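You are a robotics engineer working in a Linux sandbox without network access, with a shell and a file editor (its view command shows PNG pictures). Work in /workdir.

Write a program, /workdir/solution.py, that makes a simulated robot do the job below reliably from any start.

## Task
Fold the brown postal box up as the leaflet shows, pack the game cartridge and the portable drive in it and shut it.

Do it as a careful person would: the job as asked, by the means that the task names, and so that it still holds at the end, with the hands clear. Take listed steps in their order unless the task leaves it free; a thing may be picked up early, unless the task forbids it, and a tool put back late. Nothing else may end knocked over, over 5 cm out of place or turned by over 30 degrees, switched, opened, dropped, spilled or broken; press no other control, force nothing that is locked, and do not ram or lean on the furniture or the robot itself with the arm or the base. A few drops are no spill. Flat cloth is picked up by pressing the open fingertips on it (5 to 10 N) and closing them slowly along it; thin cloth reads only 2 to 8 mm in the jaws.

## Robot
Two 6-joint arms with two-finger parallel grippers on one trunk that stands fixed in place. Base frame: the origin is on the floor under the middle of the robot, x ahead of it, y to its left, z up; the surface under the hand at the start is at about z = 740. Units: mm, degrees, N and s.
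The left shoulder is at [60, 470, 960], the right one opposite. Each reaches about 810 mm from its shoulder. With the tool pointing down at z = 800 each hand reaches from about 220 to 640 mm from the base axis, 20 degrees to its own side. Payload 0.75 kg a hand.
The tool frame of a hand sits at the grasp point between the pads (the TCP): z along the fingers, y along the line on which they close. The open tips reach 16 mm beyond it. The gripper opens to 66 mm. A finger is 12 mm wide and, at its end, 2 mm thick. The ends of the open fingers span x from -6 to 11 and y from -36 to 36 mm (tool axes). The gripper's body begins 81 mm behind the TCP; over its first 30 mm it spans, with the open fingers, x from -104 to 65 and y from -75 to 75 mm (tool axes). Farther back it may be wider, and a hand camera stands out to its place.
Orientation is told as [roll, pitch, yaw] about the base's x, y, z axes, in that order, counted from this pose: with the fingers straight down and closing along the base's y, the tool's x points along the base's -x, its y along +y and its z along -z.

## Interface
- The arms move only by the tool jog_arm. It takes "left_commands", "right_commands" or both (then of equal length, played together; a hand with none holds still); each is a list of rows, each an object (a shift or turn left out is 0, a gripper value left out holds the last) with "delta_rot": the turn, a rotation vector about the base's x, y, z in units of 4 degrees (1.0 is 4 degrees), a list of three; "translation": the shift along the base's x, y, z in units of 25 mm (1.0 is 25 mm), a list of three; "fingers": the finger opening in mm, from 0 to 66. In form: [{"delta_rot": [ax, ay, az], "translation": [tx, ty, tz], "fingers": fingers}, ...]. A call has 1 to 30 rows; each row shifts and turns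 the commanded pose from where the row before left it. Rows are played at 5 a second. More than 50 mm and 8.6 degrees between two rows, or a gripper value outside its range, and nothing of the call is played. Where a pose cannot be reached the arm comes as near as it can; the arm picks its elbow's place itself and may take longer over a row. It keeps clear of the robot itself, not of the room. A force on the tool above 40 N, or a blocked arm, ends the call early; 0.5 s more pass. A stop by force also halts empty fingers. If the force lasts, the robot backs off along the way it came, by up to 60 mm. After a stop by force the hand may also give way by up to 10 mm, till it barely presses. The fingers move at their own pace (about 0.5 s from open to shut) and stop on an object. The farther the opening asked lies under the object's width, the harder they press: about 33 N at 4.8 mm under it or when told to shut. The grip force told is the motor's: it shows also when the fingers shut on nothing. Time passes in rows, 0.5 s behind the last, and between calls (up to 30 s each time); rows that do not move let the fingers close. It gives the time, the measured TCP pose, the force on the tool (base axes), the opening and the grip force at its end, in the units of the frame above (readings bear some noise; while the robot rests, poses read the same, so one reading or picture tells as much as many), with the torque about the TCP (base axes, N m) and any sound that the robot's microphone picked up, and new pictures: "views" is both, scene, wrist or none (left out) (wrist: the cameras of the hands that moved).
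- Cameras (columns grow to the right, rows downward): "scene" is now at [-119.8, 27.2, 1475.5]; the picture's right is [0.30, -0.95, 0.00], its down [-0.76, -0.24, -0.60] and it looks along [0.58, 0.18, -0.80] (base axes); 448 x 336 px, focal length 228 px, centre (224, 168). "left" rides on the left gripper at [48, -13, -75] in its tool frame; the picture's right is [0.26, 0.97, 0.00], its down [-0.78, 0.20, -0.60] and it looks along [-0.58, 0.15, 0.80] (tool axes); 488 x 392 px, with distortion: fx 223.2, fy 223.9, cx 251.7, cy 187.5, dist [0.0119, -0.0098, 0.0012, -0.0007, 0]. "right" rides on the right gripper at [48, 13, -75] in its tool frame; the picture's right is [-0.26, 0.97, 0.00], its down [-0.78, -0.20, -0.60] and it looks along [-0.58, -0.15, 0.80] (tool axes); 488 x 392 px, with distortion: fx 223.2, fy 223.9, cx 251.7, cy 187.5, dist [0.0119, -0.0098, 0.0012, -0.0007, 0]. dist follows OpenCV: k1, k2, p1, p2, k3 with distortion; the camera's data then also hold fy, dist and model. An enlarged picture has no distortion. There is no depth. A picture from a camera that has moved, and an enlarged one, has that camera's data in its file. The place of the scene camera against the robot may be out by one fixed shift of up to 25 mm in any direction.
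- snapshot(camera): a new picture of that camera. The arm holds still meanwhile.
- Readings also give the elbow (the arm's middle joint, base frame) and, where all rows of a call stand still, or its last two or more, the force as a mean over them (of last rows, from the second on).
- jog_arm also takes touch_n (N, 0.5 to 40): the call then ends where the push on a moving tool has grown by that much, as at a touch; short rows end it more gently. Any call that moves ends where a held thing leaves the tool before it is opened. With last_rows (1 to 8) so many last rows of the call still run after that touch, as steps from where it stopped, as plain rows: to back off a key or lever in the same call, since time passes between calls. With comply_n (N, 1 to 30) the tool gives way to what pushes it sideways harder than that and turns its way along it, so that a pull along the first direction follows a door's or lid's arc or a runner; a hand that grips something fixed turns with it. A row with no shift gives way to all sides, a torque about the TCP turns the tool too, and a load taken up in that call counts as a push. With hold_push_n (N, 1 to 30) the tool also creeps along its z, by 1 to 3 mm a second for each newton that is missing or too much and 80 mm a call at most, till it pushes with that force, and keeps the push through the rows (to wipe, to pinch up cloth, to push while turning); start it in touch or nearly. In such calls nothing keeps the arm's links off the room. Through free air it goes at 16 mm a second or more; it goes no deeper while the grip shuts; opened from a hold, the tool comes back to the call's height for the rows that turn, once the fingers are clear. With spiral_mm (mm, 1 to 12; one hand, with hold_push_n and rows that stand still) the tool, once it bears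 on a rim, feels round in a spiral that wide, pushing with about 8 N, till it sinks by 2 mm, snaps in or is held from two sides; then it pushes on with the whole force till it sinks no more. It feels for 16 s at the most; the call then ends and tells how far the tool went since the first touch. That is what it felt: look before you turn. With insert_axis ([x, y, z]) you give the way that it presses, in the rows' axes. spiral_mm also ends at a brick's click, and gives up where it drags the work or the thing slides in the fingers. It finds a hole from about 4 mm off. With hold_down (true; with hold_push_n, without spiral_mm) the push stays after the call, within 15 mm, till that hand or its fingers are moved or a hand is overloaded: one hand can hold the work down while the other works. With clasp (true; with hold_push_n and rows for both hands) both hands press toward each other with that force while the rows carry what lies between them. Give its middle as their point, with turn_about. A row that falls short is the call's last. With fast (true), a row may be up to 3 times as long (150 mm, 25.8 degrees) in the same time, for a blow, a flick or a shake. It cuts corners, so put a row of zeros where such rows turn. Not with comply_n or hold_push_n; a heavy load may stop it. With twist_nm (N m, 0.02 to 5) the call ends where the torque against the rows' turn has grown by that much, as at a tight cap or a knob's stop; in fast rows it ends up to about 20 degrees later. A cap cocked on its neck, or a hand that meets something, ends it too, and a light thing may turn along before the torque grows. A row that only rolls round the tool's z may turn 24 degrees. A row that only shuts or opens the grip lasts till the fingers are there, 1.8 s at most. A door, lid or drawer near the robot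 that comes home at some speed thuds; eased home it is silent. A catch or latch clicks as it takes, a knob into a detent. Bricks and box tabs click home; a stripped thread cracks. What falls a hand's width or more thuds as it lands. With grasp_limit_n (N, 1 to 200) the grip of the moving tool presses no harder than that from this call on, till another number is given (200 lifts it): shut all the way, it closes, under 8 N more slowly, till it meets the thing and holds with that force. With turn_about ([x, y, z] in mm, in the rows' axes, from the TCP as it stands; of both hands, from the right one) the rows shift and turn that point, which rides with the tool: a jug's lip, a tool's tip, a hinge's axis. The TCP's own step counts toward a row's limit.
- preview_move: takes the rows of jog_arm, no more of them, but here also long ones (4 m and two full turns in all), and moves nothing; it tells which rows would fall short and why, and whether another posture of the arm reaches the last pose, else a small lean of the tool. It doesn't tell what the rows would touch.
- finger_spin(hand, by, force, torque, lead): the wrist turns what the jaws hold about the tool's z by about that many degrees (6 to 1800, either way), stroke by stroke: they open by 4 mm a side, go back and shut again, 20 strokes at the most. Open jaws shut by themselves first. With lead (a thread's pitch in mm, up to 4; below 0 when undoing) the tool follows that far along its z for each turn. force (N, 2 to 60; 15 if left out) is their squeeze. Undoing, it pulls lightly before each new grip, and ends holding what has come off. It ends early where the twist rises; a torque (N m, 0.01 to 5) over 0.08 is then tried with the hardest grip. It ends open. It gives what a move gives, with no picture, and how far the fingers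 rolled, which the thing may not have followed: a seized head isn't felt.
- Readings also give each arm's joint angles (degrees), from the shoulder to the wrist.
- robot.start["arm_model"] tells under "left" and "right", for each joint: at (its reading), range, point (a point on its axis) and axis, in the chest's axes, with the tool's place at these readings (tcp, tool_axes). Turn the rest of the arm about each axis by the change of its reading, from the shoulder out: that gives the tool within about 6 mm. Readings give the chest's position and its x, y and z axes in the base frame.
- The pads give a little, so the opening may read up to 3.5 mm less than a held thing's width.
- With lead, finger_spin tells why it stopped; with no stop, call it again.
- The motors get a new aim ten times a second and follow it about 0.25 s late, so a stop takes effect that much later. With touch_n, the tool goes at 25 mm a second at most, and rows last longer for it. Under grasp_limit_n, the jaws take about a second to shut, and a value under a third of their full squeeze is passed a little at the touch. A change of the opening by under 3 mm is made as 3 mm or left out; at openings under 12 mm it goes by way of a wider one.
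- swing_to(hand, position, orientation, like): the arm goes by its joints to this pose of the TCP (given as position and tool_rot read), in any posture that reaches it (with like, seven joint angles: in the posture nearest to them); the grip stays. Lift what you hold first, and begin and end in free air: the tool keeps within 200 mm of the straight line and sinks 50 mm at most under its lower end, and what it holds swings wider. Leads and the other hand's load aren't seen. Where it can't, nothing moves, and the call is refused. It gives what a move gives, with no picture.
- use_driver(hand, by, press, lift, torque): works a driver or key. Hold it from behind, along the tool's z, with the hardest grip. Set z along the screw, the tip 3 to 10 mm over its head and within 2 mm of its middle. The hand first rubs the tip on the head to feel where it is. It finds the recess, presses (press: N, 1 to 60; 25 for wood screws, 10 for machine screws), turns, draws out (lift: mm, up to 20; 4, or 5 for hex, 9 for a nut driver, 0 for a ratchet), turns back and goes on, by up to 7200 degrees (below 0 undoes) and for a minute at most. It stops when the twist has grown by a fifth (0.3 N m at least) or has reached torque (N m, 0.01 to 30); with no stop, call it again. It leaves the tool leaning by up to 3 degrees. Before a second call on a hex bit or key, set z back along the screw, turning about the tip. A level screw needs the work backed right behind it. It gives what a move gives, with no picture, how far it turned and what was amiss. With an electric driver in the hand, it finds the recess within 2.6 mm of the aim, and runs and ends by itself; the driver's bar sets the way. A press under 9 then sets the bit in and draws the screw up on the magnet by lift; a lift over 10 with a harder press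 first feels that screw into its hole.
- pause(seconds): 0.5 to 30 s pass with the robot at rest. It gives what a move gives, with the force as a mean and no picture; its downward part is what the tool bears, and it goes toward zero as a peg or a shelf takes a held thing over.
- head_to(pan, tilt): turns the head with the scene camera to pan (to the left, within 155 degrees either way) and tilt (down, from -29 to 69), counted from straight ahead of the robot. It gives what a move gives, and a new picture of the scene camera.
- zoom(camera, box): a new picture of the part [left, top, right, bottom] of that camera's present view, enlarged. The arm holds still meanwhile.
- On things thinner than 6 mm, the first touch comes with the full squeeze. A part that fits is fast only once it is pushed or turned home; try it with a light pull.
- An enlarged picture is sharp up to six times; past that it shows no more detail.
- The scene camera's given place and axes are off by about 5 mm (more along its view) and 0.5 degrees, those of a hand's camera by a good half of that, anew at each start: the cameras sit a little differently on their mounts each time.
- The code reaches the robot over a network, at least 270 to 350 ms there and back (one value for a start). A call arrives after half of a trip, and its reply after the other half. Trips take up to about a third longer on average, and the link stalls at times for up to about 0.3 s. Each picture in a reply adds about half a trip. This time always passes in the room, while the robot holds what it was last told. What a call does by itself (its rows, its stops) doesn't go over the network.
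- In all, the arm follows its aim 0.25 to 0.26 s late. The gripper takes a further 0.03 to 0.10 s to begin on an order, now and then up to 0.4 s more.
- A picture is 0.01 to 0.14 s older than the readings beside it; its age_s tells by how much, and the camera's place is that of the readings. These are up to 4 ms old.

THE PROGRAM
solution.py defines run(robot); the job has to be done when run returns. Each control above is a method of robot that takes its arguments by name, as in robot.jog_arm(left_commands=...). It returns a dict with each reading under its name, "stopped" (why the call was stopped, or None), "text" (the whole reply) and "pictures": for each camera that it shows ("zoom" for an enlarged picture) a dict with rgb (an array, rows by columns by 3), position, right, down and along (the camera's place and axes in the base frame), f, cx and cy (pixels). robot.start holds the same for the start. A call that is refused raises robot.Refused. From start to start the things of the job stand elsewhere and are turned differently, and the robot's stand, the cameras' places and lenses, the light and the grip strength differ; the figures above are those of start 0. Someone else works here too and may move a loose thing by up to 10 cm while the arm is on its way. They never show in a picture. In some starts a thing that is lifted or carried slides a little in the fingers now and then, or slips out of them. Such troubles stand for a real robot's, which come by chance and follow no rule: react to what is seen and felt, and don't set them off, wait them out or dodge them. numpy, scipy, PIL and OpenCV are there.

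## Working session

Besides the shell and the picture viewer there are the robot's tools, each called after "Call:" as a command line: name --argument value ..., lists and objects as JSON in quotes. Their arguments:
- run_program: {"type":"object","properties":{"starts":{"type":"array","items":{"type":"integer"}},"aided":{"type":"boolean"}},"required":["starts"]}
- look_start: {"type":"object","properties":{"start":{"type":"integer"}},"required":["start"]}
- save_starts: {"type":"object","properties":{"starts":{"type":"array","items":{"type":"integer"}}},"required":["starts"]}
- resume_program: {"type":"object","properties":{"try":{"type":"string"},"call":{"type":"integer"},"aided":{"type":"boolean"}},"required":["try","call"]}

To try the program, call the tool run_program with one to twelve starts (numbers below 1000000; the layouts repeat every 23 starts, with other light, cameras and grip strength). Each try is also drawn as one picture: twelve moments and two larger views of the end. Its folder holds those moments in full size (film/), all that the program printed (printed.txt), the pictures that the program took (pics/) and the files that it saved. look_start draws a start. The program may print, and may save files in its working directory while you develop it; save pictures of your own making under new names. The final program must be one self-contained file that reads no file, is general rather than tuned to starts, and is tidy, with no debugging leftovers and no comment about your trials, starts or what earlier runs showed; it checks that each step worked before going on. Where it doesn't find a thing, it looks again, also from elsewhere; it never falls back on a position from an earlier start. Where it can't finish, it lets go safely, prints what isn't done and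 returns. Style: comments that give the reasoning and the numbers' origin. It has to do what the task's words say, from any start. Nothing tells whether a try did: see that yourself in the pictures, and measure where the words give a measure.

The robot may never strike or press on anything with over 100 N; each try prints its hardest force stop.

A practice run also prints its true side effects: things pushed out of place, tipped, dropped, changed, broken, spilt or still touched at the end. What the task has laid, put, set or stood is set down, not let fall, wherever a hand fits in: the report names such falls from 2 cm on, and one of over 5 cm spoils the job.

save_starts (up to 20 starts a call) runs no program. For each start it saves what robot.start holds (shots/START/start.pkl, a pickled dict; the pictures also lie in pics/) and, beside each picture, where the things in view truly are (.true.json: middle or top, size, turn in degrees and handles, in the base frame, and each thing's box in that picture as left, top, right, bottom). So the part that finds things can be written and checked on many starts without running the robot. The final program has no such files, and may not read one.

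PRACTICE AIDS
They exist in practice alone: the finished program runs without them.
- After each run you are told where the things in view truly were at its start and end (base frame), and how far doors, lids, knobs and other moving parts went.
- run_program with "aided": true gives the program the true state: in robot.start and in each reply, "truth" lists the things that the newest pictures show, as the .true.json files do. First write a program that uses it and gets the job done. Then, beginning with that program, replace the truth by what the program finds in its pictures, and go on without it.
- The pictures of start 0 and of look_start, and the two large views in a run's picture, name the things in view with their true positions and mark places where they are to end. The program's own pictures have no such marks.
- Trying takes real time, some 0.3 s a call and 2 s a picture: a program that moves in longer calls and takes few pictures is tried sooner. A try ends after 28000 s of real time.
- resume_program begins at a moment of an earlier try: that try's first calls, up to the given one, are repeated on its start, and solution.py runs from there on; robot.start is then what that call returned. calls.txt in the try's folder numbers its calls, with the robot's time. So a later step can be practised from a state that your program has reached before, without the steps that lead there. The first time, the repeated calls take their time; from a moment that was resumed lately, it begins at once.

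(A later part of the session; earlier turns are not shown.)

```bash
cd /workdir; for s in 0 1 3 5 6 9 14 17 18 21 22; do echo "== $s $(grep LID runs/080_start$s/log.txt)"; sed -n '/STEP shut/,$p' runs/080_start$s/log.txt | cut -c1-190; done
```

```text
== 0 [0 0s] LID (28, 25)
[484 1026s] STEP shut
[489 1034s]   see close_lid/approach a=0.98 (417,251,-4) err(-7,7,-0.2) back=42 lid=0 flap=52 | off:  | T (424,244,741,-4,t0) back=42 lid=0 flap=52 0.1s
[491 1038s]       close_lid F [0.2, -0.4, 3.0] g 46.10 0.00 (424,244,741,-4,t0) back=55 lid=1 wing-=94 wing+=91 flap=57
[492 1040s]       close_lid F [1.4, 1.5, 4.1] g 46.10 0.60 (424,244,741,-4,t0) back=68 lid=4 wing-=94 wing+=91 flap=62
[493 1043s]       close_lid F [1.9, 1.6, 4.4] g 46.10 0.60 (424,244,741,-4,t0) back=81 lid=6 wing-=94 wing+=91 flap=71
[494 1044s]       close_lid F [-0.5, 0.9, -2.8] g 40.60 1.70 (424,244,741,-4,t0) back=85 lid=8 wing-=94 wing+=91 flap=85
[495 1046s]       close_lid F [-0.1, 1.7, -1.9] g 35.50 1.30 (424,244,741,-4,t0) back=88 lid=10 wing-=94 wing+=91 flap=94
[496 1048s]       close_lid F [-8.2, 2.5, 4.3] g 33.00 1.50 (423,244,741,-4,t0) back=90 lid=13 wing-=94 wing+=91 flap=102
[497 1051s]       close_lid F [-6.7, 4.8, 2.1] g 33.00 1.60 (422,245,741,-4,t0) back=90 lid=38 wing-=94 wing+=91 flap=101
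[498 1054s]       close_lid F [-8.3, 9.4, 2.2] g 28.20 3.80 (421,246,741,-4,t0) back=90 lid=61 wing-=94 wing+=91 flap=106
[499 1057s]       close_lid F [-6.1, 10.0, 3.1] g 28.20 3.50 (420,248,741,-5,t0) back=90 lid=76 wing-=94 wing+=91 flap=105
[500 1059s]       close_lid F [8.3, -7.3, -0.1] g 37.40 0.00 (419,240,741,-4,t0) back=87 lid=84 wing-=93 wing+=91 flap=92
[501 1061s]       close_lid F [9.1, -7.4, -1.7] g 47.00 0.00 (419,227,741,-5,t0) back=87 lid=87 wing-=93 wing+=91 flap=91
[502 1062s]       close_lid F [8.6, -6.6, -0.6] g 50.90 0.00 (418,221,741,-4,t0) back=87 lid=91 wing-=93 wing+=90 flap=88
[503 1064s]       close_lid F [6.6, -4.5, 3.3] g 50.60 0.10 (419,220,741,-4,t0) back=87 lid=94 wing-=93 wing+=90 flap=86
[504 1066s]       close_lid F [7.8, -4.7, 1.5] g 50.60 0.00 (419,220,741,-4,t0) back=87 lid=94 wing-=93 wing+=90 flap=86
[506 1079s]       close_lid F [-0.2, 0.7, -5.9] g 51.20 0.00 (419,220,741,-4,t0) back=88 lid=94 wing-=93 wing+=90 flap=86
[510 1083s]   see close_lid/search a=0.98 (414,226,-4) err(-5,6,0.5) back=87 lid=94 | off: flap+4 | T (419,220,741,-4,t0) back=88 lid=94 3.9s
[510 1083s] PRINT Done: shut the lid
[514 1091s] END (419,220,741,-4,t0) side-=90 be-=89 be+=89 back=88 lid=94 wing-=93 (387.0, 230.0, 751.0, -94.0, 0) (452.0, 223.0, 751.0, -93.0, 0) wall 1317
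== 1 [0 0s] LID (28, 25)
[429 970s] STEP shut
[434 979s]   see close_lid/approach a=0.99 (420,246,-4) err(-7,-0,-0.6) back=43 lid=0 flap=52 | off:  | T (427,246,741,-3,t0) back=42 lid=0 flap=52 0.2s
[436 983s]       close_lid F [0.6, -1.1, 4.1] g 45.90 0.00 (427,246,741,-3,t0) back=55 lid=1 wing-=93 wing+=93 flap=54
[437 985s]       close_lid F [2.0, 0.2, 3.4] g 45.90 0.20 (427,246,741,-3,t0) back=68 lid=4 wing-=93 wing+=93 flap=62
[438 988s]       close_lid F [1.3, 1.1, 5.9] g 46.20 0.80 (427,246,741,-3,t0) back=81 lid=6 wing-=93 wing+=93 flap=71
[439 990s]       close_lid F [-1.6, 1.2, -1.9] g 40.80 0.80 (427,246,741,-3,t0) back=85 lid=8 wing-=93 wing+=93 flap=85
[440 992s]       close_lid F [-2.3, 0.7, -1.3] g 35.10 0.60 (427,246,741,-3,t0) back=88 lid=10 wing-=93 wing+=93 flap=97
[441 994s]       close_lid F [-9.0, 2.7, 3.5] g 32.40 1.00 (427,246,741,-3,t0) back=90 lid=13 wing-=93 wing+=93 flap=104
[442 997s]       close_lid F [-6.6, 4.3, 2.6] g 32.70 1.50 (427,246,741,-3,t0) back=90 lid=36 wing-=93 wing+=93 flap=104
[443 1001s]       close_lid F [-3.4, 3.7, -0.3] g 28.80 3.50 (426,247,741,-3,t0) back=90 lid=60 wing-=93 wing+=93 flap=110
[443 1001s] TEXT stopped in row 10 (left hand): the held thing left the tool; the commanded pose is now the measured one achieve/close_lid/play/follow
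[444 1002s]       close_lid F [9.5, -9.7, -0.7] g 28.50 2.80 (427,247,741,-3,t0) back=90 lid=58 wing-=93 wing+=93 flap=100
[445 1005s]       close_lid F [-8.5, 8.5, 4.6] g 28.50 3.00 (427,247,741,-3,t0) back=87 lid=73 wing-=93 wing+=93 flap=92
[446 1007s]       close_lid F [9.5, -8.9, -3.9] g 37.50 0.30 (427,248,741,-3,t0) back=89 lid=79 wing-=93 wing+=93 flap=62
[447 1008s]       close_lid F [9.1, -8.5, -1.2] g 48.30 0.20 (427,248,741,-3,t0) back=90 lid=81 wing-=93 wing+=93 flap=58
[448 1010s]       close_lid F [7.8, -5.7, -0.8] g 51.30 0.70 (427,248,741,-3,t0) back=90 lid=84 wing-=93 wing+=93 flap=46
[449 1012s]       close_lid F [5.3, -5.7, 3.5] g 51.60 1.10 (427,248,741,-3,t0) back=90 lid=85 wing-=93 wing+=93 flap=34
[450 1013s]       close_lid F [5.2, -4.8, 1.0] g 51.30 1.10 (427,248,741,-3,t0) back=90 lid=85 wing-=93 wing+=93 flap=34
[452 1027s]       close_lid F [0.5, 0.3, -5.2] g 51.30 0.00 (427,248,741,-3,t0) lid=50 wing-=93 wing+=93 flap=51
[456 1031s]   see close_lid/search a=0.68 (423,263,-3) err(-4,15,-0.3) back=74 lid=30 | off: flap+39 lid-21 back+24 | T (427,248,741,-3,t0) back=51 lid=50 3.5s
[456 1031s] PRINT Stopped: could not shut the lid. Not done: shut the lid
[463 1043s] END (427,248,741,-3,t0) be-=89 be+=90 back=51 lid=50 wing-=93 wing+=93 flap=51 (459.0, 248.0, 751.0, -93.0, 0) (395.0, 250.0, 751.0, 87.0, 0) wall 1363
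== 3 [0 0s] LID (28, 25)
[412 925s] STEP shut
[417 933s]   see close_lid/approach a=0.99 (418,251,-4) err(7,4,1.1) back=42 lid=-0 flap=45 | off:  | T (411,247,741,-5,t0) back=42 lid=0 flap=46 0.2s
[419 938s]       close_lid F [-2.1, -0.5, 2.5] g 46.10 0.00 (411,247,741,-5,t0) back=55 lid=1 wing-=92 wing+=89 flap=49
[420 940s]       close_lid F [-0.2, 1.4, 5.5] g 46.10 0.20 (411,247,741,-5,t0) back=70 lid=4 wing-=92 wing+=89 flap=54
[421 942s]       close_lid F [-1.3, 1.2, 5.6] g 46.30 1.70 (411,247,741,-5,t0) back=82 lid=8 wing-=92 wing+=89 flap=70
[422 945s]       close_lid F [-0.4, 0.8, -1.1] g 39.10 1.80 (411,247,741,-5,t0) back=86 lid=10 wing-=92 wing+=89 flap=82
[423 946s]       close_lid F [-2.8, 1.1, -1.2] g 36.30 0.60 (411,247,741,-5,t0) back=89 lid=11 wing-=92 wing+=89 flap=90
[424 948s]       close_lid F [-9.8, 1.6, 3.2] g 33.70 1.00 (411,247,741,-5,t0) back=90 lid=16 wing-=92 wing+=89 flap=100
[425 951s]       close_lid F [-7.5, 4.0, 3.3] g 33.60 0.50 (412,247,741,-5,t0) back=90 lid=40 wing-=92 wing+=89 flap=98
[426 954s]       close_lid F [-7.8, 7.0, 1.8] g 30.70 0.20 (411,250,741,-5,t0) back=84 lid=69 wing-=92 wing+=89 flap=81
[427 957s]       close_lid F [-8.9, 8.6, 12.3] g 30.80 0.80 (412,255,741,-5,t0) back=86 lid=77 wing-=92 wing+=89 flap=75
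[428 959s]       close_lid F [8.0, -9.4, -2.1] g 37.90 0.20 (411,258,741,-6,t0) back=90 lid=84 wing-=92 wing+=89 flap=49
[429 961s]       close_lid F [6.4, -5.8, -0.1] g 48.30 1.00 (412,258,741,-6,t0) back=90 lid=85 wing-=92 wing+=89 flap=38
[430 963s]       close_lid F [4.6, -3.5, 3.2] g 52.60 0.90 (413,257,741,-6,t0) back=90 lid=86 wing-=92 wing+=89 flap=27
[431 965s]       close_lid F [3.2, -3.4, 8.8] g 52.60 2.30 (413,257,741,-6,t0) back=90 lid=88 wing-=92 wing+=89 flap=4
[432 966s]       close_lid F [3.1, -2.4, 8.0] g 52.60 1.70 (413,257,741,-6,t0) back=90 lid=88 wing-=92 wing+=89 flap=4
[434 980s]       close_lid F [1.2, -1.0, -5.2] g 52.20 0.50 (414,256,741,-5,t0) back=75 lid=58 wing-=92 wing+=89 flap=23
[438 984s]   see close_lid/search a=0.77 (420,275,-5) err(6,19,-0.0) back=73 lid=32 | off: flap+60 lid-20 back+21 | T (414,256,741,-5,t0) back=52 lid=53 3.2s
[438 984s] PRINT Stopped: could not shut the lid. Not done: shut the lid
[445 995s] END (414,256,741,-5,t0) side-=90 be-=89 be+=89 back=52 lid=53 wing-=92 wing+=89 flap=30 (382.0, 257.0, 751.0, 84.0, 0) (447.0, 252.0, 751.0, 85.0, 0) wall 1213
== 5 [0 0s] LID (28, 25)
[449 988s] STEP shut
[454 996s]   see close_lid/approach a=0.99 (417,249,-5) err(-10,-1,-0.2) back=43 lid=-0 flap=53 | off:  | T (427,250,741,-5,t0) back=42 lid=0 flap=53 0.1s
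[456 1001s]       close_lid F [1.3, -0.5, 3.1] g 46.00 0.10 (427,250,741,-5,t0) back=56 lid=1 wing-=90 wing+=89 flap=55
[457 1003s]       close_lid F [2.7, 1.1, 3.4] g 46.00 0.10 (427,250,741,-5,t0) back=69 lid=4 wing-=90 wing+=89 flap=63
[458 1005s]       close_lid F [-0.2, 0.7, 6.3] g 46.20 0.60 (427,250,741,-5,t0) back=82 lid=7 wing-=90 wing+=89 flap=70
[459 1007s]       close_lid F [-1.2, 0.8, -2.8] g 39.70 0.80 (427,250,741,-5,t0) back=86 lid=9 wing-=90 wing+=89 flap=84
[460 1009s]       close_lid F [-1.8, 0.0, -1.5] g 37.00 1.30 (427,250,741,-5,t0) back=90 lid=10 wing-=90 wing+=89 flap=92
[461 1011s]       close_lid F [-6.9, 1.8, 3.8] g 34.30 1.40 (427,250,741,-5,t0) back=90 lid=15 wing-=90 wing+=89 flap=99
[462 1014s]       close_lid F [-7.3, 4.6, 1.1] g 31.90 1.90 (427,250,741,-5,t0) back=90 lid=38 wing-=90 wing+=89 flap=102
[463 1018s]       close_lid F [-7.1, 7.6, 1.2] g 29.50 0.00 (426,259,741,-5,t0) back=90 lid=65 wing-=90 wing+=89 flap=75
[464 1021s]       close_lid F [-7.1, 8.7, 5.2] g 29.30 0.00 (426,260,741,-5,t0) back=89 lid=80 wing-=90 wing+=89 flap=65
[465 1022s]       close_lid F [5.0, -7.0, 2.5] g 38.20 1.70 (426,261,741,-6,t0) back=90 lid=80 wing-=90 wing+=89 flap=59
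[466 1025s]       close_lid F [1.8, -2.9, 8.2] g 49.00 1.60 (428,260,741,-6,t0) back=90 lid=80 wing-=90 wing+=88 flap=59
[467 1026s]       close_lid F [0.0, -1.1, 16.6] g 52.70 2.20 (428,260,741,-6,t0) back=91 lid=80 wing-=90 wing+=88 flap=59
[468 1028s]       close_lid F [-1.5, 0.9, 22.1] g 52.60 1.80 (430,258,741,-6,t0) back=91 lid=80 wing-=90 wing+=88 flap=59
[469 1030s]       close_lid F [-3.2, 0.1, 23.1] g 52.60 1.50 (430,258,741,-6,t0) back=91 lid=80 wing-=90 wing+=88 flap=59
[471 1043s]       close_lid F [0.8, -0.4, -4.7] g 51.80 0.00 (431,257,741,-6,t0) lid=46 wing-=90 wing+=88 flap=58
[475 1047s]   see close_lid/search a=0.65 (420,260,-6) err(-11,3,0.4) back=93 lid=94 | off: flap+32 lid+54 back+54 | T (431,257,741,-6,t0) back=40 lid=40 4.1s
[475 1047s] PRINT Done: shut the lid
[479 1056s] END (431,257,741,-6,t0) be-=90 be+=89 back=38 lid=39 wing-=90 wing+=88 flap=58 (488.0, 248.0, 751.0, 84.0, 0) (427.0, 250.0, 751.0, 84.0, 0) wall 1289
== 6 [0 0s] LID (28, 28)
[470 1042s] STEP shut
[475 1050s]   see close_lid/approach a=0.98 (414,256,-5) err(4,7,-0.2) back=42 lid=0 flap=54 | off:  | T (410,249,741,-5,t0) back=42 lid=0 flap=55 0.1s
[477 1054s]       close_lid F [-0.1, 0.6, 2.8] g 46.10 0.00 (410,249,741,-5,t0) back=55 lid=1 wing-=93 wing+=92 flap=60
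[478 1056s]       close_lid F [0.9, 1.3, 4.0] g 46.10 0.00 (410,249,741,-5,t0) back=67 lid=4 wing-=93 wing+=92 flap=67
[479 1059s]       close_lid F [0.6, 0.8, 4.9] g 46.30 0.80 (410,249,741,-5,t0) back=80 lid=6 wing-=93 wing+=92 flap=76
[480 1060s]       close_lid F [-0.6, 1.1, -2.8] g 39.10 1.00 (410,249,741,-5,t0) back=85 lid=8 wing-=93 wing+=92 flap=87
[481 1062s]       close_lid F [-0.5, 2.0, -2.0] g 36.40 0.80 (410,249,741,-5,t0) back=89 lid=10 wing-=93 wing+=92 flap=94
[482 1064s]       close_lid F [-5.4, 3.2, 3.7] g 31.10 1.50 (410,249,741,-5,t0) back=90 lid=13 wing-=93 wing+=92 flap=105
[483 1067s]       close_lid F [-6.7, 5.1, 2.1] g 31.10 1.50 (410,249,741,-5,t0) back=90 lid=37 wing-=93 wing+=92 flap=105
[484 1070s]       close_lid F [-7.2, 7.5, 2.9] g 31.70 2.90 (408,252,741,-6,t0) back=90 lid=62 wing-=93 wing+=92 flap=102
[485 1073s]       close_lid F [-6.6, 8.8, 2.7] g 31.50 2.00 (408,254,741,-6,t0) back=89 lid=78 wing-=93 wing+=92 flap=101
[486 1074s]       close_lid F [8.6, -6.6, 0.7] g 39.80 0.00 (407,246,741,-5,t0) back=86 lid=84 wing-=93 wing+=92 flap=92
[487 1076s]       close_lid F [6.9, -6.0, -0.8] g 48.40 0.00 (406,235,741,-6,t0) back=87 lid=87 wing-=93 wing+=92 flap=91
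[488 1078s]       close_lid F [8.0, -5.2, -1.8] g 51.10 0.00 (405,230,741,-6,t0) back=87 lid=92 wing-=92 wing+=92 flap=88
[489 1079s]       close_lid F [6.2, -4.6, 1.5] g 50.90 0.10 (405,229,741,-6,t0) back=87 lid=94 wing-=92 wing+=92 flap=86
[490 1081s]       close_lid F [5.1, -4.8, 1.4] g 50.90 0.10 (405,229,741,-6,t0) back=87 lid=94 wing-=92 wing+=92 flap=86
[492 1094s]       close_lid F [-0.7, -0.3, -5.1] g 51.70 0.00 (405,229,741,-6,t0) back=87 lid=94 wing-=92 wing+=92 flap=86
[496 1098s]   see close_lid/search a=0.98 (410,236,-5) err(5,7,0.8) back=88 lid=93 | off: flap+4 | T (405,229,741,-6,t0) back=87 lid=94 3.1s
[496 1098s] PRINT Done: shut the lid
[500 1106s] END (405,229,741,-6,t0) side-=90 be-=89 be+=89 back=87 lid=94 wing-=92 (371.0, 238.0, 751.0, -96.0, 0) (440.0, 228.0, 751.0, -95.0, 0) wall 1380
== 9 [0 0s] LID (30, 25.5)
[449 1018s] STEP shut
[454 1026s]   see close_lid/approach a=0.99 (412,255,-6) err(-4,3,-0.2) back=42 lid=-0 flap=53 | off:  | T (416,252,741,-6,t0) back=42 lid=0 flap=54 0.1s
[456 1031s]       close_lid F [-0.9, -0.5, 1.3] g 46.10 0.00 (416,252,741,-6,t0) back=55 lid=1 wing-=93 wing+=92 flap=57
[457 1033s]       close_lid F [1.4, 0.4, 4.4] g 46.10 0.00 (416,252,741,-6,t0) back=68 lid=4 wing-=93 wing+=92 flap=65
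[458 1036s]       close_lid F [2.5, 0.6, 4.5] g 46.20 0.60 (416,252,741,-6,t0) back=81 lid=6 wing-=93 wing+=92 flap=71
[459 1038s]       close_lid F [-2.0, 0.9, -2.5] g 40.60 1.00 (416,252,741,-6,t0) back=85 lid=8 wing-=93 wing+=92 flap=87
[460 1040s]       close_lid F [-0.4, 0.6, -1.6] g 38.10 1.30 (416,252,741,-6,t0) back=89 lid=10 wing-=93 wing+=92 flap=96
[461 1042s]       close_lid F [-4.3, 2.6, 1.6] g 35.40 0.80 (416,252,741,-6,t0) back=90 lid=14 wing-=93 wing+=92 flap=100
[462 1045s]       close_lid F [-5.6, 4.2, 2.2] g 35.40 1.30 (416,252,741,-6,t0) back=90 lid=37 wing-=93 wing+=92 flap=102
[463 1049s]       close_lid F [-8.0, 7.9, 3.3] g 30.30 2.90 (415,258,741,-6,t0) back=90 lid=62 wing-=93 wing+=92 flap=100
[464 1051s]       close_lid F [-2.7, 2.5, 0.6] g 30.10 2.50 (415,258,741,-6,t0) back=90 lid=67 wing-=93 wing+=92 flap=99
[464 1051s] TEXT stopped in row 4 (left hand): the held thing left the tool; the commanded pose is now the measured one achieve/close_lid/play/follow
[465 1053s]       close_lid F [-7.1, 8.4, 7.5] g 29.60 0.20 (416,259,741,-6,t0) back=87 lid=74 wing-=93 wing+=92 flap=81
[466 1055s]       close_lid F [8.1, -8.8, -3.7] g 37.70 0.50 (416,260,741,-6,t0) back=89 lid=80 wing-=93 wing+=92 flap=60
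[467 1057s]       close_lid F [7.3, -7.3, -2.3] g 47.90 1.10 (416,260,741,-6,t0) back=90 lid=81 wing-=93 wing+=92 flap=57
[468 1058s]       close_lid F [7.7, -6.2, -1.1] g 51.20 0.70 (416,260,741,-6,t0) back=90 lid=84 wing-=93 wing+=92 flap=45
[469 1060s]       close_lid F [5.0, -4.1, 2.7] g 51.20 1.00 (416,260,741,-6,t0) back=91 lid=86 wing-=93 wing+=92 flap=31
[470 1062s]       close_lid F [3.6, -3.9, 1.7] g 51.20 0.60 (416,260,741,-6,t0) back=91 lid=86 wing-=93 wing+=92 flap=31
[472 1075s]       close_lid F [-0.6, 0.4, -4.8] g 50.80 0.10 (417,259,741,-6,t0) lid=50 wing-=93 wing+=92 flap=49
[476 1079s]   see close_lid/search a=0.79 (415,274,-6) err(-2,15,-0.1) back=71 lid=30 | off: flap+41 lid-20 back+20 | T (417,259,741,-6,t0) back=51 lid=50 3.9s
[476 1079s] PRINT Stopped: could not shut the lid. Not done: shut the lid
[483 1091s] END (417,259,741,-6,t0) be-=90 be+=89 back=51 lid=50 wing-=93 wing+=92 flap=49 (383.0, 264.0, 751.0, 84.0, 0) (449.0, 256.0, 751.0, 84.0, 0) wall 1296
== 14 [0 0s] LID (28, 28)
[443 955s] STEP shut
[448 963s]   see close_lid/approach a=1.00 (414,251,-5) err(4,8,0.3) back=42 lid=0 flap=53 | off:  | T (410,243,741,-5,t0) back=42 lid=0 flap=54 0.2s
[450 967s]       close_lid F [-0.1, -0.9, 3.5] g 45.90 0.10 (410,243,741,-5,t0) back=56 lid=1 wing-=93 wing+=93 flap=55
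[451 969s]       close_lid F [3.3, 1.1, 4.6] g 46.20 1.00 (410,243,741,-5,t0) back=69 lid=4 wing-=93 wing+=93 flap=61
[452 972s]       close_lid F [2.9, 1.2, 4.7] g 46.20 0.90 (409,243,741,-5,t0) back=82 lid=6 wing-=93 wing+=93 flap=71
[453 973s]       close_lid F [0.8, 1.2, -1.2] g 39.00 1.00 (409,243,741,-5,t0) back=85 lid=8 wing-=93 wing+=93 flap=86
[454 975s]       close_lid F [-1.1, 1.7, -1.8] g 36.30 1.00 (409,243,741,-5,t0) back=89 lid=10 wing-=93 wing+=93 flap=93
[455 977s]       close_lid F [-6.8, 2.2, 2.8] g 33.60 0.70 (409,243,741,-5,t0) back=90 lid=14 wing-=93 wing+=93 flap=102
[456 980s]       close_lid F [-7.1, 5.2, 1.8] g 32.10 2.20 (409,243,741,-5,t0) back=90 lid=37 wing-=93 wing+=93 flap=105
[457 983s]       close_lid F [-8.2, 8.2, 3.3] g 32.40 1.60 (407,245,741,-5,t0) back=90 lid=61 wing-=93 wing+=93 flap=102
[458 986s]       close_lid F [-8.4, 9.9, 3.9] g 32.10 2.30 (407,247,741,-5,t0) back=89 lid=77 wing-=93 wing+=93 flap=98
[459 987s]       close_lid F [8.9, -8.1, -0.7] g 40.20 0.10 (407,239,741,-4,t0) back=86 lid=84 wing-=93 wing+=92 flap=92
[460 989s]       close_lid F [7.7, -6.7, -1.5] g 49.20 0.60 (406,228,741,-5,t0) back=87 lid=86 wing-=93 wing+=92 flap=91
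[461 990s]       close_lid F [9.4, -7.5, -2.4] g 52.50 0.10 (406,227,741,-5,t0) back=87 lid=91 wing-=93 wing+=92 flap=89
[462 992s]       close_lid F [6.3, -5.5, 1.9] g 52.20 0.10 (406,227,741,-5,t0) back=87 lid=93 wing-=93 wing+=92 flap=87
[463 993s]       close_lid F [7.1, -5.4, 2.6] g 52.20 0.00 (406,227,741,-5,t0) back=87 lid=93 wing-=93 wing+=92 flap=87
[465 1007s]       close_lid F [-0.6, 1.7, -5.2] g 52.20 0.10 (406,227,741,-5,t0) back=87 lid=93 wing-=93 wing+=92 flap=87
[469 1011s]   see close_lid/search a=1.00 (409,235,-4) err(3,8,0.6) back=88 lid=92 | off:  | T (406,227,741,-5,t0) back=87 lid=93 3.1s
[469 1011s] PRINT Done: shut the lid
[473 1018s] END (406,227,741,-5,t0) side-=90 be-=89 be+=89 back=87 lid=93 wing-=93 (373.0, 231.0, 751.0, -95.0, 0) (439.0, 226.0, 751.0, 86.0, 0) wall 1274
== 17 [0 0s] LID (30, 25.5)
[386 861s] STEP shut
[391 869s]   see close_lid/approach a=0.99 (415,254,-4) err(-7,-7,-0.7) back=43 lid=0 flap=49 | off:  | T (422,261,741,-3,t0) back=42 lid=0 flap=49 0.1s
[393 874s]       close_lid F [0.8, -0.3, 2.8] g 46.00 0.10 (422,261,741,-3,t0) back=56 lid=1 wing-=93 wing+=93 flap=52
[394 876s]       close_lid F [2.0, 2.1, 4.6] g 46.00 0.20 (422,261,741,-3,t0) back=69 lid=4 wing-=93 wing+=93 flap=57
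[395 878s]       close_lid F [0.6, 2.3, 5.9] g 46.30 1.50 (422,261,741,-3,t0) back=82 lid=7 wing-=93 wing+=93 flap=70
[396 880s]       close_lid F [-2.6, 1.2, -1.4] g 42.60 0.80 (422,261,741,-3,t0) back=86 lid=9 wing-=93 wing+=93 flap=82
[397 882s]       close_lid F [-2.4, 1.2, -1.1] g 37.20 1.40 (422,261,741,-3,t0) back=89 lid=11 wing-=93 wing+=93 flap=93
[398 884s]       close_lid F [-7.8, 3.2, 3.7] g 34.60 1.30 (422,261,741,-3,t0) back=91 lid=15 wing-=93 wing+=93 flap=102
[399 887s]       close_lid F [-7.6, 3.7, 2.8] g 34.60 0.40 (421,261,741,-3,t0) back=90 lid=39 wing-=93 wing+=93 flap=102
[400 891s]       close_lid F [-7.8, 8.1, 2.9] g 29.60 2.10 (421,265,741,-3,t0) back=91 lid=61 wing-=93 wing+=93 flap=103
[401 894s]       close_lid F [-6.5, 9.7, 2.6] g 29.60 2.20 (420,266,741,-3,t0) back=90 lid=76 wing-=93 wing+=93 flap=100
[402 895s]       close_lid F [8.2, -6.9, 0.1] g 38.00 0.00 (420,257,741,-3,t0) back=86 lid=84 wing-=92 wing+=92 flap=92
[403 897s]       close_lid F [9.0, -5.8, -1.8] g 47.60 0.00 (420,245,741,-3,t0) back=87 lid=87 wing-=92 wing+=92 flap=91
[404 898s]       close_lid F [8.8, -5.3, 0.3] g 51.50 0.10 (419,239,741,-3,t0) back=87 lid=90 wing-=92 wing+=92 flap=89
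[405 900s]       close_lid F [5.8, -4.2, 2.5] g 51.50 0.00 (419,239,741,-3,t0) back=87 lid=92 wing-=92 wing+=92 flap=87
[406 902s]       close_lid F [5.5, -4.1, 3.5] g 51.50 0.00 (419,239,741,-2,t0) back=87 lid=92 wing-=92 wing+=92 flap=87
[408 915s]       close_lid F [-0.3, 0.4, -4.8] g 51.70 0.00 (419,239,741,-2,t0) back=87 lid=92 wing-=92 wing+=92 flap=87
[412 919s]   see close_lid/search a=1.00 (412,232,-3) err(-7,-7,-1.4) back=88 lid=92 | off:  | T (419,239,741,-2,t0) back=87 lid=92 3.2s
[412 919s] PRINT Done: shut the lid
[416 927s] END (419,239,741,-2,t0) side-=89 be-=89 be+=89 back=87 lid=92 wing-=92 (387.0, 245.0, 751.0, -93.0, 0) (454.0, 239.0, 751.0, 88.0, 0) wall 1194
== 18 [0 0s] LID (30, 25.5)
[448 1014s] STEP shut
[453 1023s]   see close_lid/approach a=1.00 (412,262,-6) err(-3,-0,-0.6) back=42 lid=-0 flap=57 | off:  | T (415,262,741,-5,t0) back=42 lid=0 flap=57 0.3s
[455 1027s]       close_lid F [1.0, -0.2, 4.3] g 46.00 0.10 (415,262,741,-5,t0) back=54 lid=1 wing-=92 wing+=89 flap=62
[456 1029s]       close_lid F [0.3, 0.8, 4.7] g 46.00 0.10 (415,262,741,-5,t0) back=68 lid=4 wing-=92 wing+=89 flap=66
[457 1032s]       close_lid F [1.4, 0.2, 4.9] g 46.20 0.40 (415,262,741,-5,t0) back=80 lid=6 wing-=92 wing+=89 flap=78
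[458 1034s]       close_lid F [-0.4, 1.2, -3.9] g 41.40 0.90 (415,262,741,-5,t0) back=86 lid=8 wing-=92 wing+=89 flap=92
[459 1036s]       close_lid F [-1.2, 0.9, -2.4] g 38.50 1.00 (415,262,741,-5,t0) back=89 lid=10 wing-=92 wing+=89 flap=101
[460 1037s]       close_lid F [-3.9, 1.7, -0.3] g 36.10 1.00 (415,262,741,-5,t0) back=90 lid=14 wing-=92 wing+=89 flap=106
[461 1041s]       close_lid F [-7.7, 5.5, 3.4] g 35.40 1.70 (415,261,741,-5,t0) back=90 lid=36 wing-=92 wing+=89 flap=110
[462 1044s]       close_lid F [-7.1, 9.6, 2.3] g 30.80 3.70 (415,261,741,-5,t0) back=90 lid=59 wing-=92 wing+=89 flap=118
[463 1047s]       close_lid F [-2.5, 3.7, -0.2] g 30.80 1.70 (415,261,741,-6,t0) back=90 lid=69 wing-=92 wing+=89 flap=115
[463 1047s] TEXT stopped in row 6 (left hand): the held thing left the tool; the commanded pose is now the measured one achieve/close_lid/play/follow
[464 1049s]       close_lid F [-8.2, 9.9, 3.0] g 30.80 2.10 (416,261,741,-5,t0) back=90 lid=70 wing-=92 wing+=89 flap=110
[465 1051s]       close_lid F [8.3, -8.8, -1.8] g 38.50 0.70 (416,262,741,-5,t0) back=89 lid=78 wing-=92 wing+=89 flap=96
[466 1052s]       close_lid F [9.2, -7.0, -3.7] g 48.00 1.00 (416,262,741,-5,t0) back=88 lid=83 wing-=92 wing+=89 flap=94
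[467 1055s]       close_lid F [8.9, -6.3, -2.9] g 51.90 0.30 (416,261,741,-5,t0) back=88 lid=86 wing-=92 wing+=89 flap=92
[468 1057s]       close_lid F [9.0, -7.5, -3.4] g 51.70 0.50 (416,261,741,-5,t0) back=88 lid=90 wing-=92 wing+=89 flap=89
[469 1058s]       close_lid F [8.2, -6.8, -2.9] g 51.70 0.10 (416,261,741,-5,t0) back=88 lid=90 wing-=92 wing+=89 flap=89
[471 1072s]       close_lid F [-0.3, -0.3, -5.3] g 51.70 0.00 (416,261,741,-5,t0) back=87 lid=91 wing-=92 wing+=89 flap=89
[475 1076s]   see close_lid/search a=1.00 (413,261,-5) err(-3,-0,-0.5) back=89 lid=90 | off:  | T (416,261,741,-5,t0) back=87 lid=91 3.3s
[475 1076s] PRINT Done: shut the lid
[479 1084s] END (416,261,741,-5,t0) side-=90 be-=89 be+=90 back=87 lid=91 wing-=92 (382.0, 265.0, 751.0, -96.0, 0) (448.0, 262.0, 751.0, -95.0, 0) wall 1335
== 21 [0 0s] LID (28, 25)
[388 846s] STEP shut
[393 854s]   see close_lid/approach a=1.00 (410,254,-5) err(5,11,1.0) back=42 lid=-0 flap=52 | off:  | T (405,243,741,-6,t0) back=42 lid=0 flap=52 0.1s
[395 859s]       close_lid F [2.3, 0.5, 4.8] g 45.80 0.10 (405,243,741,-6,t0) back=56 lid=1 wing-=92 wing+=92 flap=55
[396 861s]       close_lid F [2.6, 1.4, 5.0] g 46.20 0.20 (405,243,741,-6,t0) back=69 lid=4 wing-=92 wing+=92 flap=60
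[397 863s]       close_lid F [2.7, 1.6, 4.5] g 46.20 1.10 (405,243,741,-6,t0) back=82 lid=7 wing-=92 wing+=92 flap=72
[398 865s]       close_lid F [0.2, 1.0, -3.1] g 40.60 0.60 (405,243,741,-6,t0) back=86 lid=9 wing-=92 wing+=92 flap=84
[399 867s]       close_lid F [0.8, 1.2, -1.6] g 35.30 1.60 (405,243,741,-6,t0) back=89 lid=10 wing-=92 wing+=92 flap=93
[400 869s]       close_lid F [-6.6, 2.2, 3.5] g 32.50 0.90 (405,243,741,-6,t0) back=90 lid=14 wing-=92 wing+=92 flap=102
[401 872s]       close_lid F [-6.8, 5.7, 2.0] g 32.90 2.20 (404,244,741,-6,t0) back=90 lid=38 wing-=92 wing+=92 flap=103
[402 875s]       close_lid F [-7.8, 8.0, 2.2] g 28.70 1.80 (403,247,741,-6,t0) back=90 lid=61 wing-=92 wing+=92 flap=102
[403 878s]       close_lid F [-8.5, 10.5, 3.3] g 28.30 2.00 (403,248,741,-6,t0) back=90 lid=78 wing-=92 wing+=92 flap=97
[404 880s]       close_lid F [8.7, -6.7, 1.3] g 36.80 0.00 (403,240,741,-5,t0) back=87 lid=84 wing-=92 wing+=92 flap=92
[405 881s]       close_lid F [9.5, -6.8, 0.0] g 47.20 0.00 (402,226,741,-6,t0) back=87 lid=87 wing-=92 wing+=92 flap=91
[406 883s]       close_lid F [7.8, -6.7, -0.6] g 50.80 0.00 (401,220,741,-6,t0) back=87 lid=91 wing-=92 wing+=92 flap=88
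[407 885s]       close_lid F [3.3, -2.9, 1.8] g 50.80 0.10 (402,219,741,-6,t0) back=87 lid=93 wing-=92 wing+=92 flap=87
[408 886s]       close_lid F [3.4, -2.9, 1.6] g 50.80 0.10 (402,219,741,-6,t0) back=87 lid=93 wing-=92 wing+=92 flap=87
[410 899s]       close_lid F [0.4, 1.2, -5.6] g 51.10 0.10 (402,219,741,-6,t0) back=87 lid=93 wing-=92 wing+=92 flap=86
[414 904s]   see close_lid/search a=0.99 (406,231,-5) err(4,12,1.1) back=87 lid=93 | off: flap+4 | T (402,219,741,-6,t0) back=87 lid=93 3.4s
[414 904s] PRINT Done: shut the lid
[418 912s] END (402,219,741,-6,t0) side-=90 be-=89 be+=89 back=87 lid=93 wing-=92 (370.0, 230.0, 751.0, -97.0, 0) (436.0, 221.0, 751.0, 85.0, 0) wall 1127
== 22 [0 0s] LID (28, 25)
[427 955s] STEP shut
[432 963s]   see close_lid/approach a=0.98 (424,247,-3) err(-4,-21,-2.2) back=42 lid=-0 flap=52 | off:  | T (428,268,741,-1,t0) back=42 lid=-0 flap=52 0.1s
[434 968s]       close_lid F [1.4, -1.0, 3.9] g 46.00 0.00 (428,267,741,-1,t0) back=56 lid=1 wing-=94 wing+=90 flap=57
[435 970s]       close_lid F [2.3, 1.6, 5.4] g 46.00 0.10 (428,267,741,-1,t0) back=69 lid=4 wing-=94 wing+=90 flap=63
[436 972s]       close_lid F [1.8, 1.7, 5.8] g 46.30 0.90 (428,267,741,-1,t0) back=82 lid=7 wing-=94 wing+=90 flap=73
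[437 975s]       close_lid F [0.8, 0.6, -1.0] g 38.80 1.30 (428,267,741,-1,t0) back=86 lid=9 wing-=94 wing+=90 flap=87
[438 977s]       close_lid F [-2.1, 0.1, -0.4] g 36.30 1.40 (428,267,741,-1,t0) back=90 lid=11 wing-=94 wing+=90 flap=96
[439 978s]       close_lid F [-6.9, 3.4, 4.0] g 33.70 1.20 (428,267,741,-1,t0) back=90 lid=17 wing-=94 wing+=90 flap=107
[440 981s]       close_lid F [-8.1, 4.7, 1.9] g 33.50 0.50 (429,268,741,-1,t0) back=90 lid=41 wing-=94 wing+=90 flap=102
[441 984s]       close_lid F [-8.7, 6.4, 3.5] g 30.50 0.10 (429,271,741,-1,t0) back=85 lid=69 wing-=94 wing+=90 flap=81
[442 987s]       close_lid F [-10.2, 10.0, 12.8] g 31.10 2.40 (429,274,741,-1,t0) back=86 lid=76 wing-=94 wing+=90 flap=78
[443 989s]       close_lid F [9.6, -9.8, -2.4] g 37.50 0.20 (428,277,741,-2,t0) back=90 lid=83 wing-=94 wing+=90 flap=51
[444 991s]       close_lid F [7.0, -7.2, -0.1] g 47.90 1.10 (428,278,741,-2,t0) back=90 lid=84 wing-=94 wing+=90 flap=40
[445 992s]       close_lid F [5.3, -4.4, 4.5] g 51.10 0.70 (428,278,741,-2,t0) back=90 lid=86 wing-=94 wing+=90 flap=28
[446 994s]       close_lid F [3.1, -3.7, 7.1] g 51.30 1.80 (428,278,741,-2,t0) back=90 lid=88 wing-=94 wing+=90 flap=4
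[447 995s]       close_lid F [0.4, -2.8, 6.9] g 51.10 1.70 (428,277,741,-2,t0) back=90 lid=88 wing-=94 wing+=90 flap=4
[449 1009s]       close_lid F [4.8, -2.6, -3.7] g 50.80 0.00 (430,276,741,-1,t0) back=75 lid=58 wing-=94 wing+=90 flap=24
[453 1013s]   see close_lid/search a=0.52 (380,357,2) err(-10,55,-2.6) back=88 lid=92 | off: flap+41 lid+32 back+57 | T (390,302,741,5,t0) back=32 lid=60 2.9s
[457 1021s]   see close_lid/search a=0.64 (415,313,5) err(25,11,-0.4) back=66 lid=18 | off: flap+57 lid-33 back+27 | T (390,302,741,5,t0) back=40 lid=52 4.1s
[457 1021s]   see close_lid/search a=0.36 (398,331,88) err(8,29,83.1) back=90 lid=79 | off: flap+57 lid+27 back+50 | T (390,302,741,5,t0) back=40 lid=52 4.1s
[457 1021s]   see close_lid/search a=0.50 (392,333,-85) err(2,31,-90.4) back=77 lid=42 | off: flap+57 lid-10 back+38 | T (390,302,741,5,t0) back=40 lid=52 3.8s
[457 1021s]   see close_lid/search a=0.43 (393,332,94) err(3,30,89.3) back=88 lid=87 | off: flap+57 lid+35 back+48 | T (390,302,741,5,t0) back=40 lid=52 4.3s
[457 1021s]   see close_lid/search a=0.50 (393,332,-86) err(3,30,-90.7) back=77 lid=42 | off: flap+57 lid-10 back+37 | T (390,302,741,5,t0) back=40 lid=52 4.3s
[461 1046s]   see close_lid/search a=0.67 (384,284,3) err(-6,-18,-2.3) back=63 lid=19 | off: flap+57 lid-32 back+23 | T (390,302,741,5,t0) back=40 lid=52 3.6s
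[461 1046s] PRINT Stopped: could not shut the lid. Not done: shut the lid
[468 1058s] END (390,302,741,5,t0) be-=89 be+=88 back=40 lid=52 wing-=94 wing+=90 flap=33 (358.0, 299.0, 751.0, 95.0, 0) (423.0, 304.0, 751.0, -86.0, 0) wall 1345
```

```bash
cd /workdir && cat runs/080_start2/log.txt | cut -c1-200; grep -h TEXT runs/080_start*/log.txt | sed -e 's/^[^T]*TEXT//' -e 's/row [0-9]*/row/' | cut -c1-220 | sort | uniq -c | sort -rn | head -30
```

```text
[0 0s] LID (30, 25.5)
[0 0s] STEP get_ready
[6 7s]   see run/get_ready a=0.89 (461,333,29) err(2,6,0.4)  | off:  | T (459,327,741,29,t0)  0.2s
[8 10s]   see cal/calibrate a=0.60 (457,314,32) err(-2,-13,3.3)  | off:  | T (459,327,741,29,t0)  2.8s
[14 26s] cal True [ 0.  -0.4  0.4  3.1  0.8  0.2] [ 0.  0. -2.] (array([457.9, 335.6, 741.5]), np.float64(29.700523688821185)) (459,327,741,29,t0) 
[14 26s] PRINT Done: find the box
[14 26s] STEP fold_sides
[19 33s]   see prise/approach a=0.96 (458,335,30) err(-1,8,0.6)  | off:  | T (459,327,741,29,t0)  0.1s
[22 38s]      feel -0.4
[28 52s]   see raise_panel/prise a=0.78 (464,331,26) err(-1,8,0.7) side-=21 | off:  | T (465,323,741,25,t0) side-=21 1.0s
[31 58s]      feel -0.5
[36 68s]   see raise_panel/fold_over a=0.98 (464,329,25) err(-1,7,0.8) side-=44 | off:  | T (465,322,741,24,t0) side-=43 1.9s
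[39 75s]      feel -0.3
[46 96s]   see raise_panel/fold_over a=0.81 (467,332,25) err(-2,9,0.8) side-=92 fe-=-12 be-=-31 | off: fe-+20 | T (469,323,742,24,t0) side-=92 fe-=-32 be-=-32 1.8s
[48 100s]   see pull/approach a=0.85 (467,332,25) err(-2,9,0.7) side-=92 | off: fe-+20 | T (469,323,742,24,t0) side-=92 0.1s
[51 105s]      pinch 2.00 21.20
[55 117s]   see drag/pull a=0.80 (355,373,-108) err(-5,8,0.1) side-=90 | off: fe-+20 | T (360,365,742,-108,t0) side-=90 0.9s
[60 124s]   see prise/approach a=0.80 (356,374,-108) err(-4,9,0.0)  | off: fe-+20 | T (360,365,742,-108,t0)  0.1s
[63 129s]      feel -0.9
[69 143s]   see raise_panel/prise a=0.87 (365,378,-112) err(-3,8,0.8) side+=21 | off: fe-+20 | T (368,370,741,-113,t0) side+=20 1.5s
[72 150s]      feel -0.3
[77 160s]   see raise_panel/fold_over a=0.98 (367,380,-112) err(-3,8,0.7) side+=44 | off: fe-+20 | T (370,372,741,-113,t0) side+=42 1.9s
[80 167s]      feel -0.3
[87 188s]   see raise_panel/fold_over a=0.25 (361,366,-111) err(5,21,-3.1) side+=80 fe+=-12 be+=-11 | off: side+-10 be++19 fe++18 fe-+20 | T (356,345,852,-108,t65) side+=90 fe+=-30 be+=-30 3.1s
[92 196s]   see fold_over/search a=0.19 (381,430,-107) err(17,-3,-3.7) side+=93 fe+=-12 be+=-12 | off: be++18 fe++18 fe-+20 | T (364,433,969,-103,t65) side+=90 fe+=-30 be+=-30 3.5s
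[96 204s]   see fold_over/search a=0.00 (367,380,-112) err(-13,-143,-27.3) side+=87 fe+=-12 be+=-12 | off: be++18 fe++18 fe-+20 | T (380,523,1100,-85,t65) side+=90 fe+=-30 be+=-30 6.4s
[96 204s]   see fold_over/search a=0.00 (369,337,-62) err(-11,-186,22.7) side+=87 fe+=-12 be+=-12 | off: be++18 fe++18 fe-+20 | T (380,523,1100,-85,t65) side+=90 fe+=-30 be+=-30 5.6s
[96 204s]   see fold_over/search a=0.00 (398,408,-162) err(18,-115,-77.3) side+=87 fe+=-12 be+=-12 | off: be++18 fe++18 fe-+20 | T (380,523,1100,-85,t65) side+=90 fe+=-30 be+=-30 5.0s
[96 204s]   see fold_over/search a=0.00 (402,312,-12) err(22,-211,72.7) side+=87 fe+=-12 be+=-12 | off: be++18 fe++18 fe-+20 | T (380,523,1100,-85,t65) side+=90 fe+=-30 be+=-30 4.6s
[96 204s]   see fold_over/search a=0.00 (440,403,148) err(60,-120,-127.3) side+=87 fe+=-12 be+=-12 | off: be++18 fe++18 fe-+20 | T (380,523,1100,-85,t65) side+=90 fe+=-30 be+=-30 3.6s
[100 229s]   see fold_over/search a=0.03 (359,420,-70) err(-4,-12,32.9) side+=91 fe+=-12 be+=-12 | off: be++18 fe++18 fe-+20 | T (363,432,988,-103,t65) side+=90 fe+=-30 be+=-30 8.3s
[104 238s]   see fold_over/search a=0.00 (369,337,-62) err(-13,-185,22.7) side+=87 fe+=-12 be+=-12 | off: be++18 fe++18 fe-+20 | T (382,522,1101,-85,t65) side+=90 fe+=-30 be+=-30 5.2s
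[104 238s]   see fold_over/search a=0.00 (402,312,-12) err(20,-210,72.7) side+=87 fe+=-12 be+=-12 | off: be++18 fe++18 fe-+20 | T (382,522,1101,-85,t65) side+=90 fe+=-30 be+=-30 5.8s
[104 238s]   see fold_over/search a=0.00 (367,380,-112) err(-15,-142,-27.3) side+=87 fe+=-12 be+=-12 | off: be++18 fe++18 fe-+20 | T (382,522,1101,-85,t65) side+=90 fe+=-30 be+=-30 5.9s
[104 238s]   see fold_over/search a=0.00 (443,321,38) err(61,-201,122.7) side+=87 fe+=-12 be+=-12 | off: be++18 fe++18 fe-+20 | T (382,522,1101,-85,t65) side+=90 fe+=-30 be+=-30 5.2s
[104 238s]   see fold_over/search a=0.00 (398,408,-162) err(16,-114,-77.3) side+=87 fe+=-12 be+=-12 | off: be++18 fe++18 fe-+20 | T (382,522,1101,-85,t65) side+=90 fe+=-30 be+=-30 5.5s
[108 268s]   see fold_over/search a=0.01 (338,405,-68) err(-26,-27,35.4) side+=100 fe+=-12 be+=-12 | off: side++10 be++18 fe++18 fe-+20 | T (364,432,1009,-103,t65) side+=90 fe+=-30 be+=-30 5.4s
[108 268s] PRINT Stopped: the box is not as expected. Not done: fold up the sides; turn in the ears; raise the front wall; roll it over and lock its tabs; fold the wings and the flap; raise the back w
[115 281s] END (382,523,1099,-86,t65) side-=90 side+=90 fe-=-32 fe+=-30 be+=-30 (341.0, 6.0, 748.0, -138.0, 0) (514.0, 60.0, 748.0, -163.0, 0) wall 393
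     11  heard: click, click achieve/roll/seat_tabs/follow
      4  stopped in row (left hand): the held thing left the tool; the commanded pose is now the measured one achieve/act/fold_over/follow
      3  stopped in row (left hand): the held thing left the tool; the commanded pose is now the measured one achieve/close_lid/play/follow
      1  stopped in row (left hand): the held thing left the tool; the commanded pose is now the measured one lock_front/achieve/roll/follow
      1  stopped in row (left hand): the force on the tool passed its limit at 40 N (the readings are from after the stop); the commanded pose is now the measured one achieve/act/prise/follow
```

```bash
cd /workdir && for s in 0 1 3 5 6 9 14 17 18 21 22; do echo "== $s"; grep ' see ' runs/080_start$s/log.txt | awk '{print $4}' | sed -e 's/.*\/approach//' -e 's/raise_panel\///' -e 's/fold_sides\///' -e 's/fold_ears\///' -e 's/.*\/pull/D/' -e 's/raise_front\///' -e 's/fold_wings_and_flap\///'| grep -v '^$' | uniq -c | awk '{printf "%s%s ", $2, ($1>1?"*"$1:"")}'; echo; done
```

```text
== 0
run/get_ready cal/calibrate place/slide_blank search fold_over*2 D prise fold_over*2 D fold_ear*3 D fold_ear*2 tip_forward bend_top roll/push_to_wall roll/seat_tabs lock/press_top D*2 prise fold_over*2 prise fold_over D prise fold_over raise_back/tip_back pack_item/carry*2 carry/search pack_item/carry*6 close_lid/search 
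== 1
run/get_ready cal/calibrate place/slide_blank*3 prise fold_over*2 D prise*3 fold_over*2 D fold_ear*4 tip_forward bend_top roll/push_to_wall roll/seat_tabs lock/press_top D*2 prise fold_over*2 prise fold_over*2 D prise fold_over raise_back/tip_back pack_item/carry*2 carry/search pack_item/carry close_lid/search 
== 3
run/get_ready cal/calibrate prise fold_over*2 D prise fold_over*2 D fold_ear D fold_ear*4 tip_forward bend_top roll/push_to_wall roll/seat_tabs lock/press_top D*2 prise fold_over*2 prise fold_over*2 D prise fold_over raise_back/tip_back pack_item/carry*2 close_lid/search 
== 5
run/get_ready cal/calibrate place/slide_blank prise fold_over*2 D prise*2 fold_over*2 D fold_ear D fold_ear*4 tip_forward bend_top roll/push_to_wall roll/seat_tabs lock/press_top D*2 prise*2 fold_over prise*2 fold_over D prise fold_over raise_back/tip_back pack_item/carry*2 pack_item/search close_lid/search 
== 6
run/get_ready cal/calibrate prise fold_over*2 D prise fold_over*2 D fold_ear D fold_ear D fold_ear*3 D fold_ear*2 tip_forward bend_top roll/push_to_wall roll/seat_tabs lock/press_top D*2 prise fold_over prise fold_over*2 D approach/search prise fold_over raise_back/tip_back pack_item/carry carry/search pack_item/carry*2 close_lid/search 
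== 9
run/get_ready cal/calibrate place/slide_blank prise*2 fold_over*2 D prise fold_over*2 D fold_ear D fold_ear*3 D fold_ear*2 tip_forward bend_top roll/push_to_wall roll/seat_tabs lock/press_top D*2 prise fold_over*2 prise fold_over*2 D prise fold_over raise_back/tip_back pack_item/carry*2 close_lid/search 
== 14
run/get_ready cal/calibrate place/slide_blank*2 prise fold_over*2 D prise fold_over*2 D search fold_ear D fold_ear*4 tip_forward bend_top roll/push_to_wall roll/seat_tabs lock/press_top D*2 prise fold_over*2 prise fold_over*2 D prise fold_over raise_back/tip_back pack_item/carry*2 close_lid/search 
== 17
run/get_ready cal/calibrate prise fold_over*2 prise fold_over*2 D fold_ear*4 tip_forward bend_top roll/push_to_wall roll/seat_tabs lock/press_top D*2 prise fold_over*2 prise fold_over*3 D prise fold_over raise_back/tip_back pack_item/carry*2 close_lid/search 
== 18
run/get_ready cal/calibrate prise fold_over*2 D prise fold_over*2 D fold_ear D fold_ear D fold_ear*3 D fold_ear*2 tip_forward bend_top roll/push_to_wall roll/seat_tabs lock/press_top D*2 prise fold_over*2 prise fold_over*2 D prise fold_over raise_back/tip_back pack_item/carry*2 close_lid/search 
== 21
run/get_ready cal/calibrate run/get_ready cal/calibrate prise fold_over*2 D prise fold_over*2 D fold_ear*4 tip_forward bend_top roll/push_to_wall roll/seat_tabs lock/press_top D*2 prise fold_over prise fold_over*2 D approach/search prise fold_over raise_back/tip_back pack_item/carry*2 close_lid/search 
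== 22
run/get_ready cal/calibrate place/slide_blank prise fold_over*2 D prise fold_over*2 D fold_ear D fold_ear*4 tip_forward bend_top roll/push_to_wall roll/seat_tabs lock/press_top D*2 prise fold_over*2 prise fold_over*2 D prise fold_over raise_back/tip_back pack_item/carry*2 close_lid/search*7 
```

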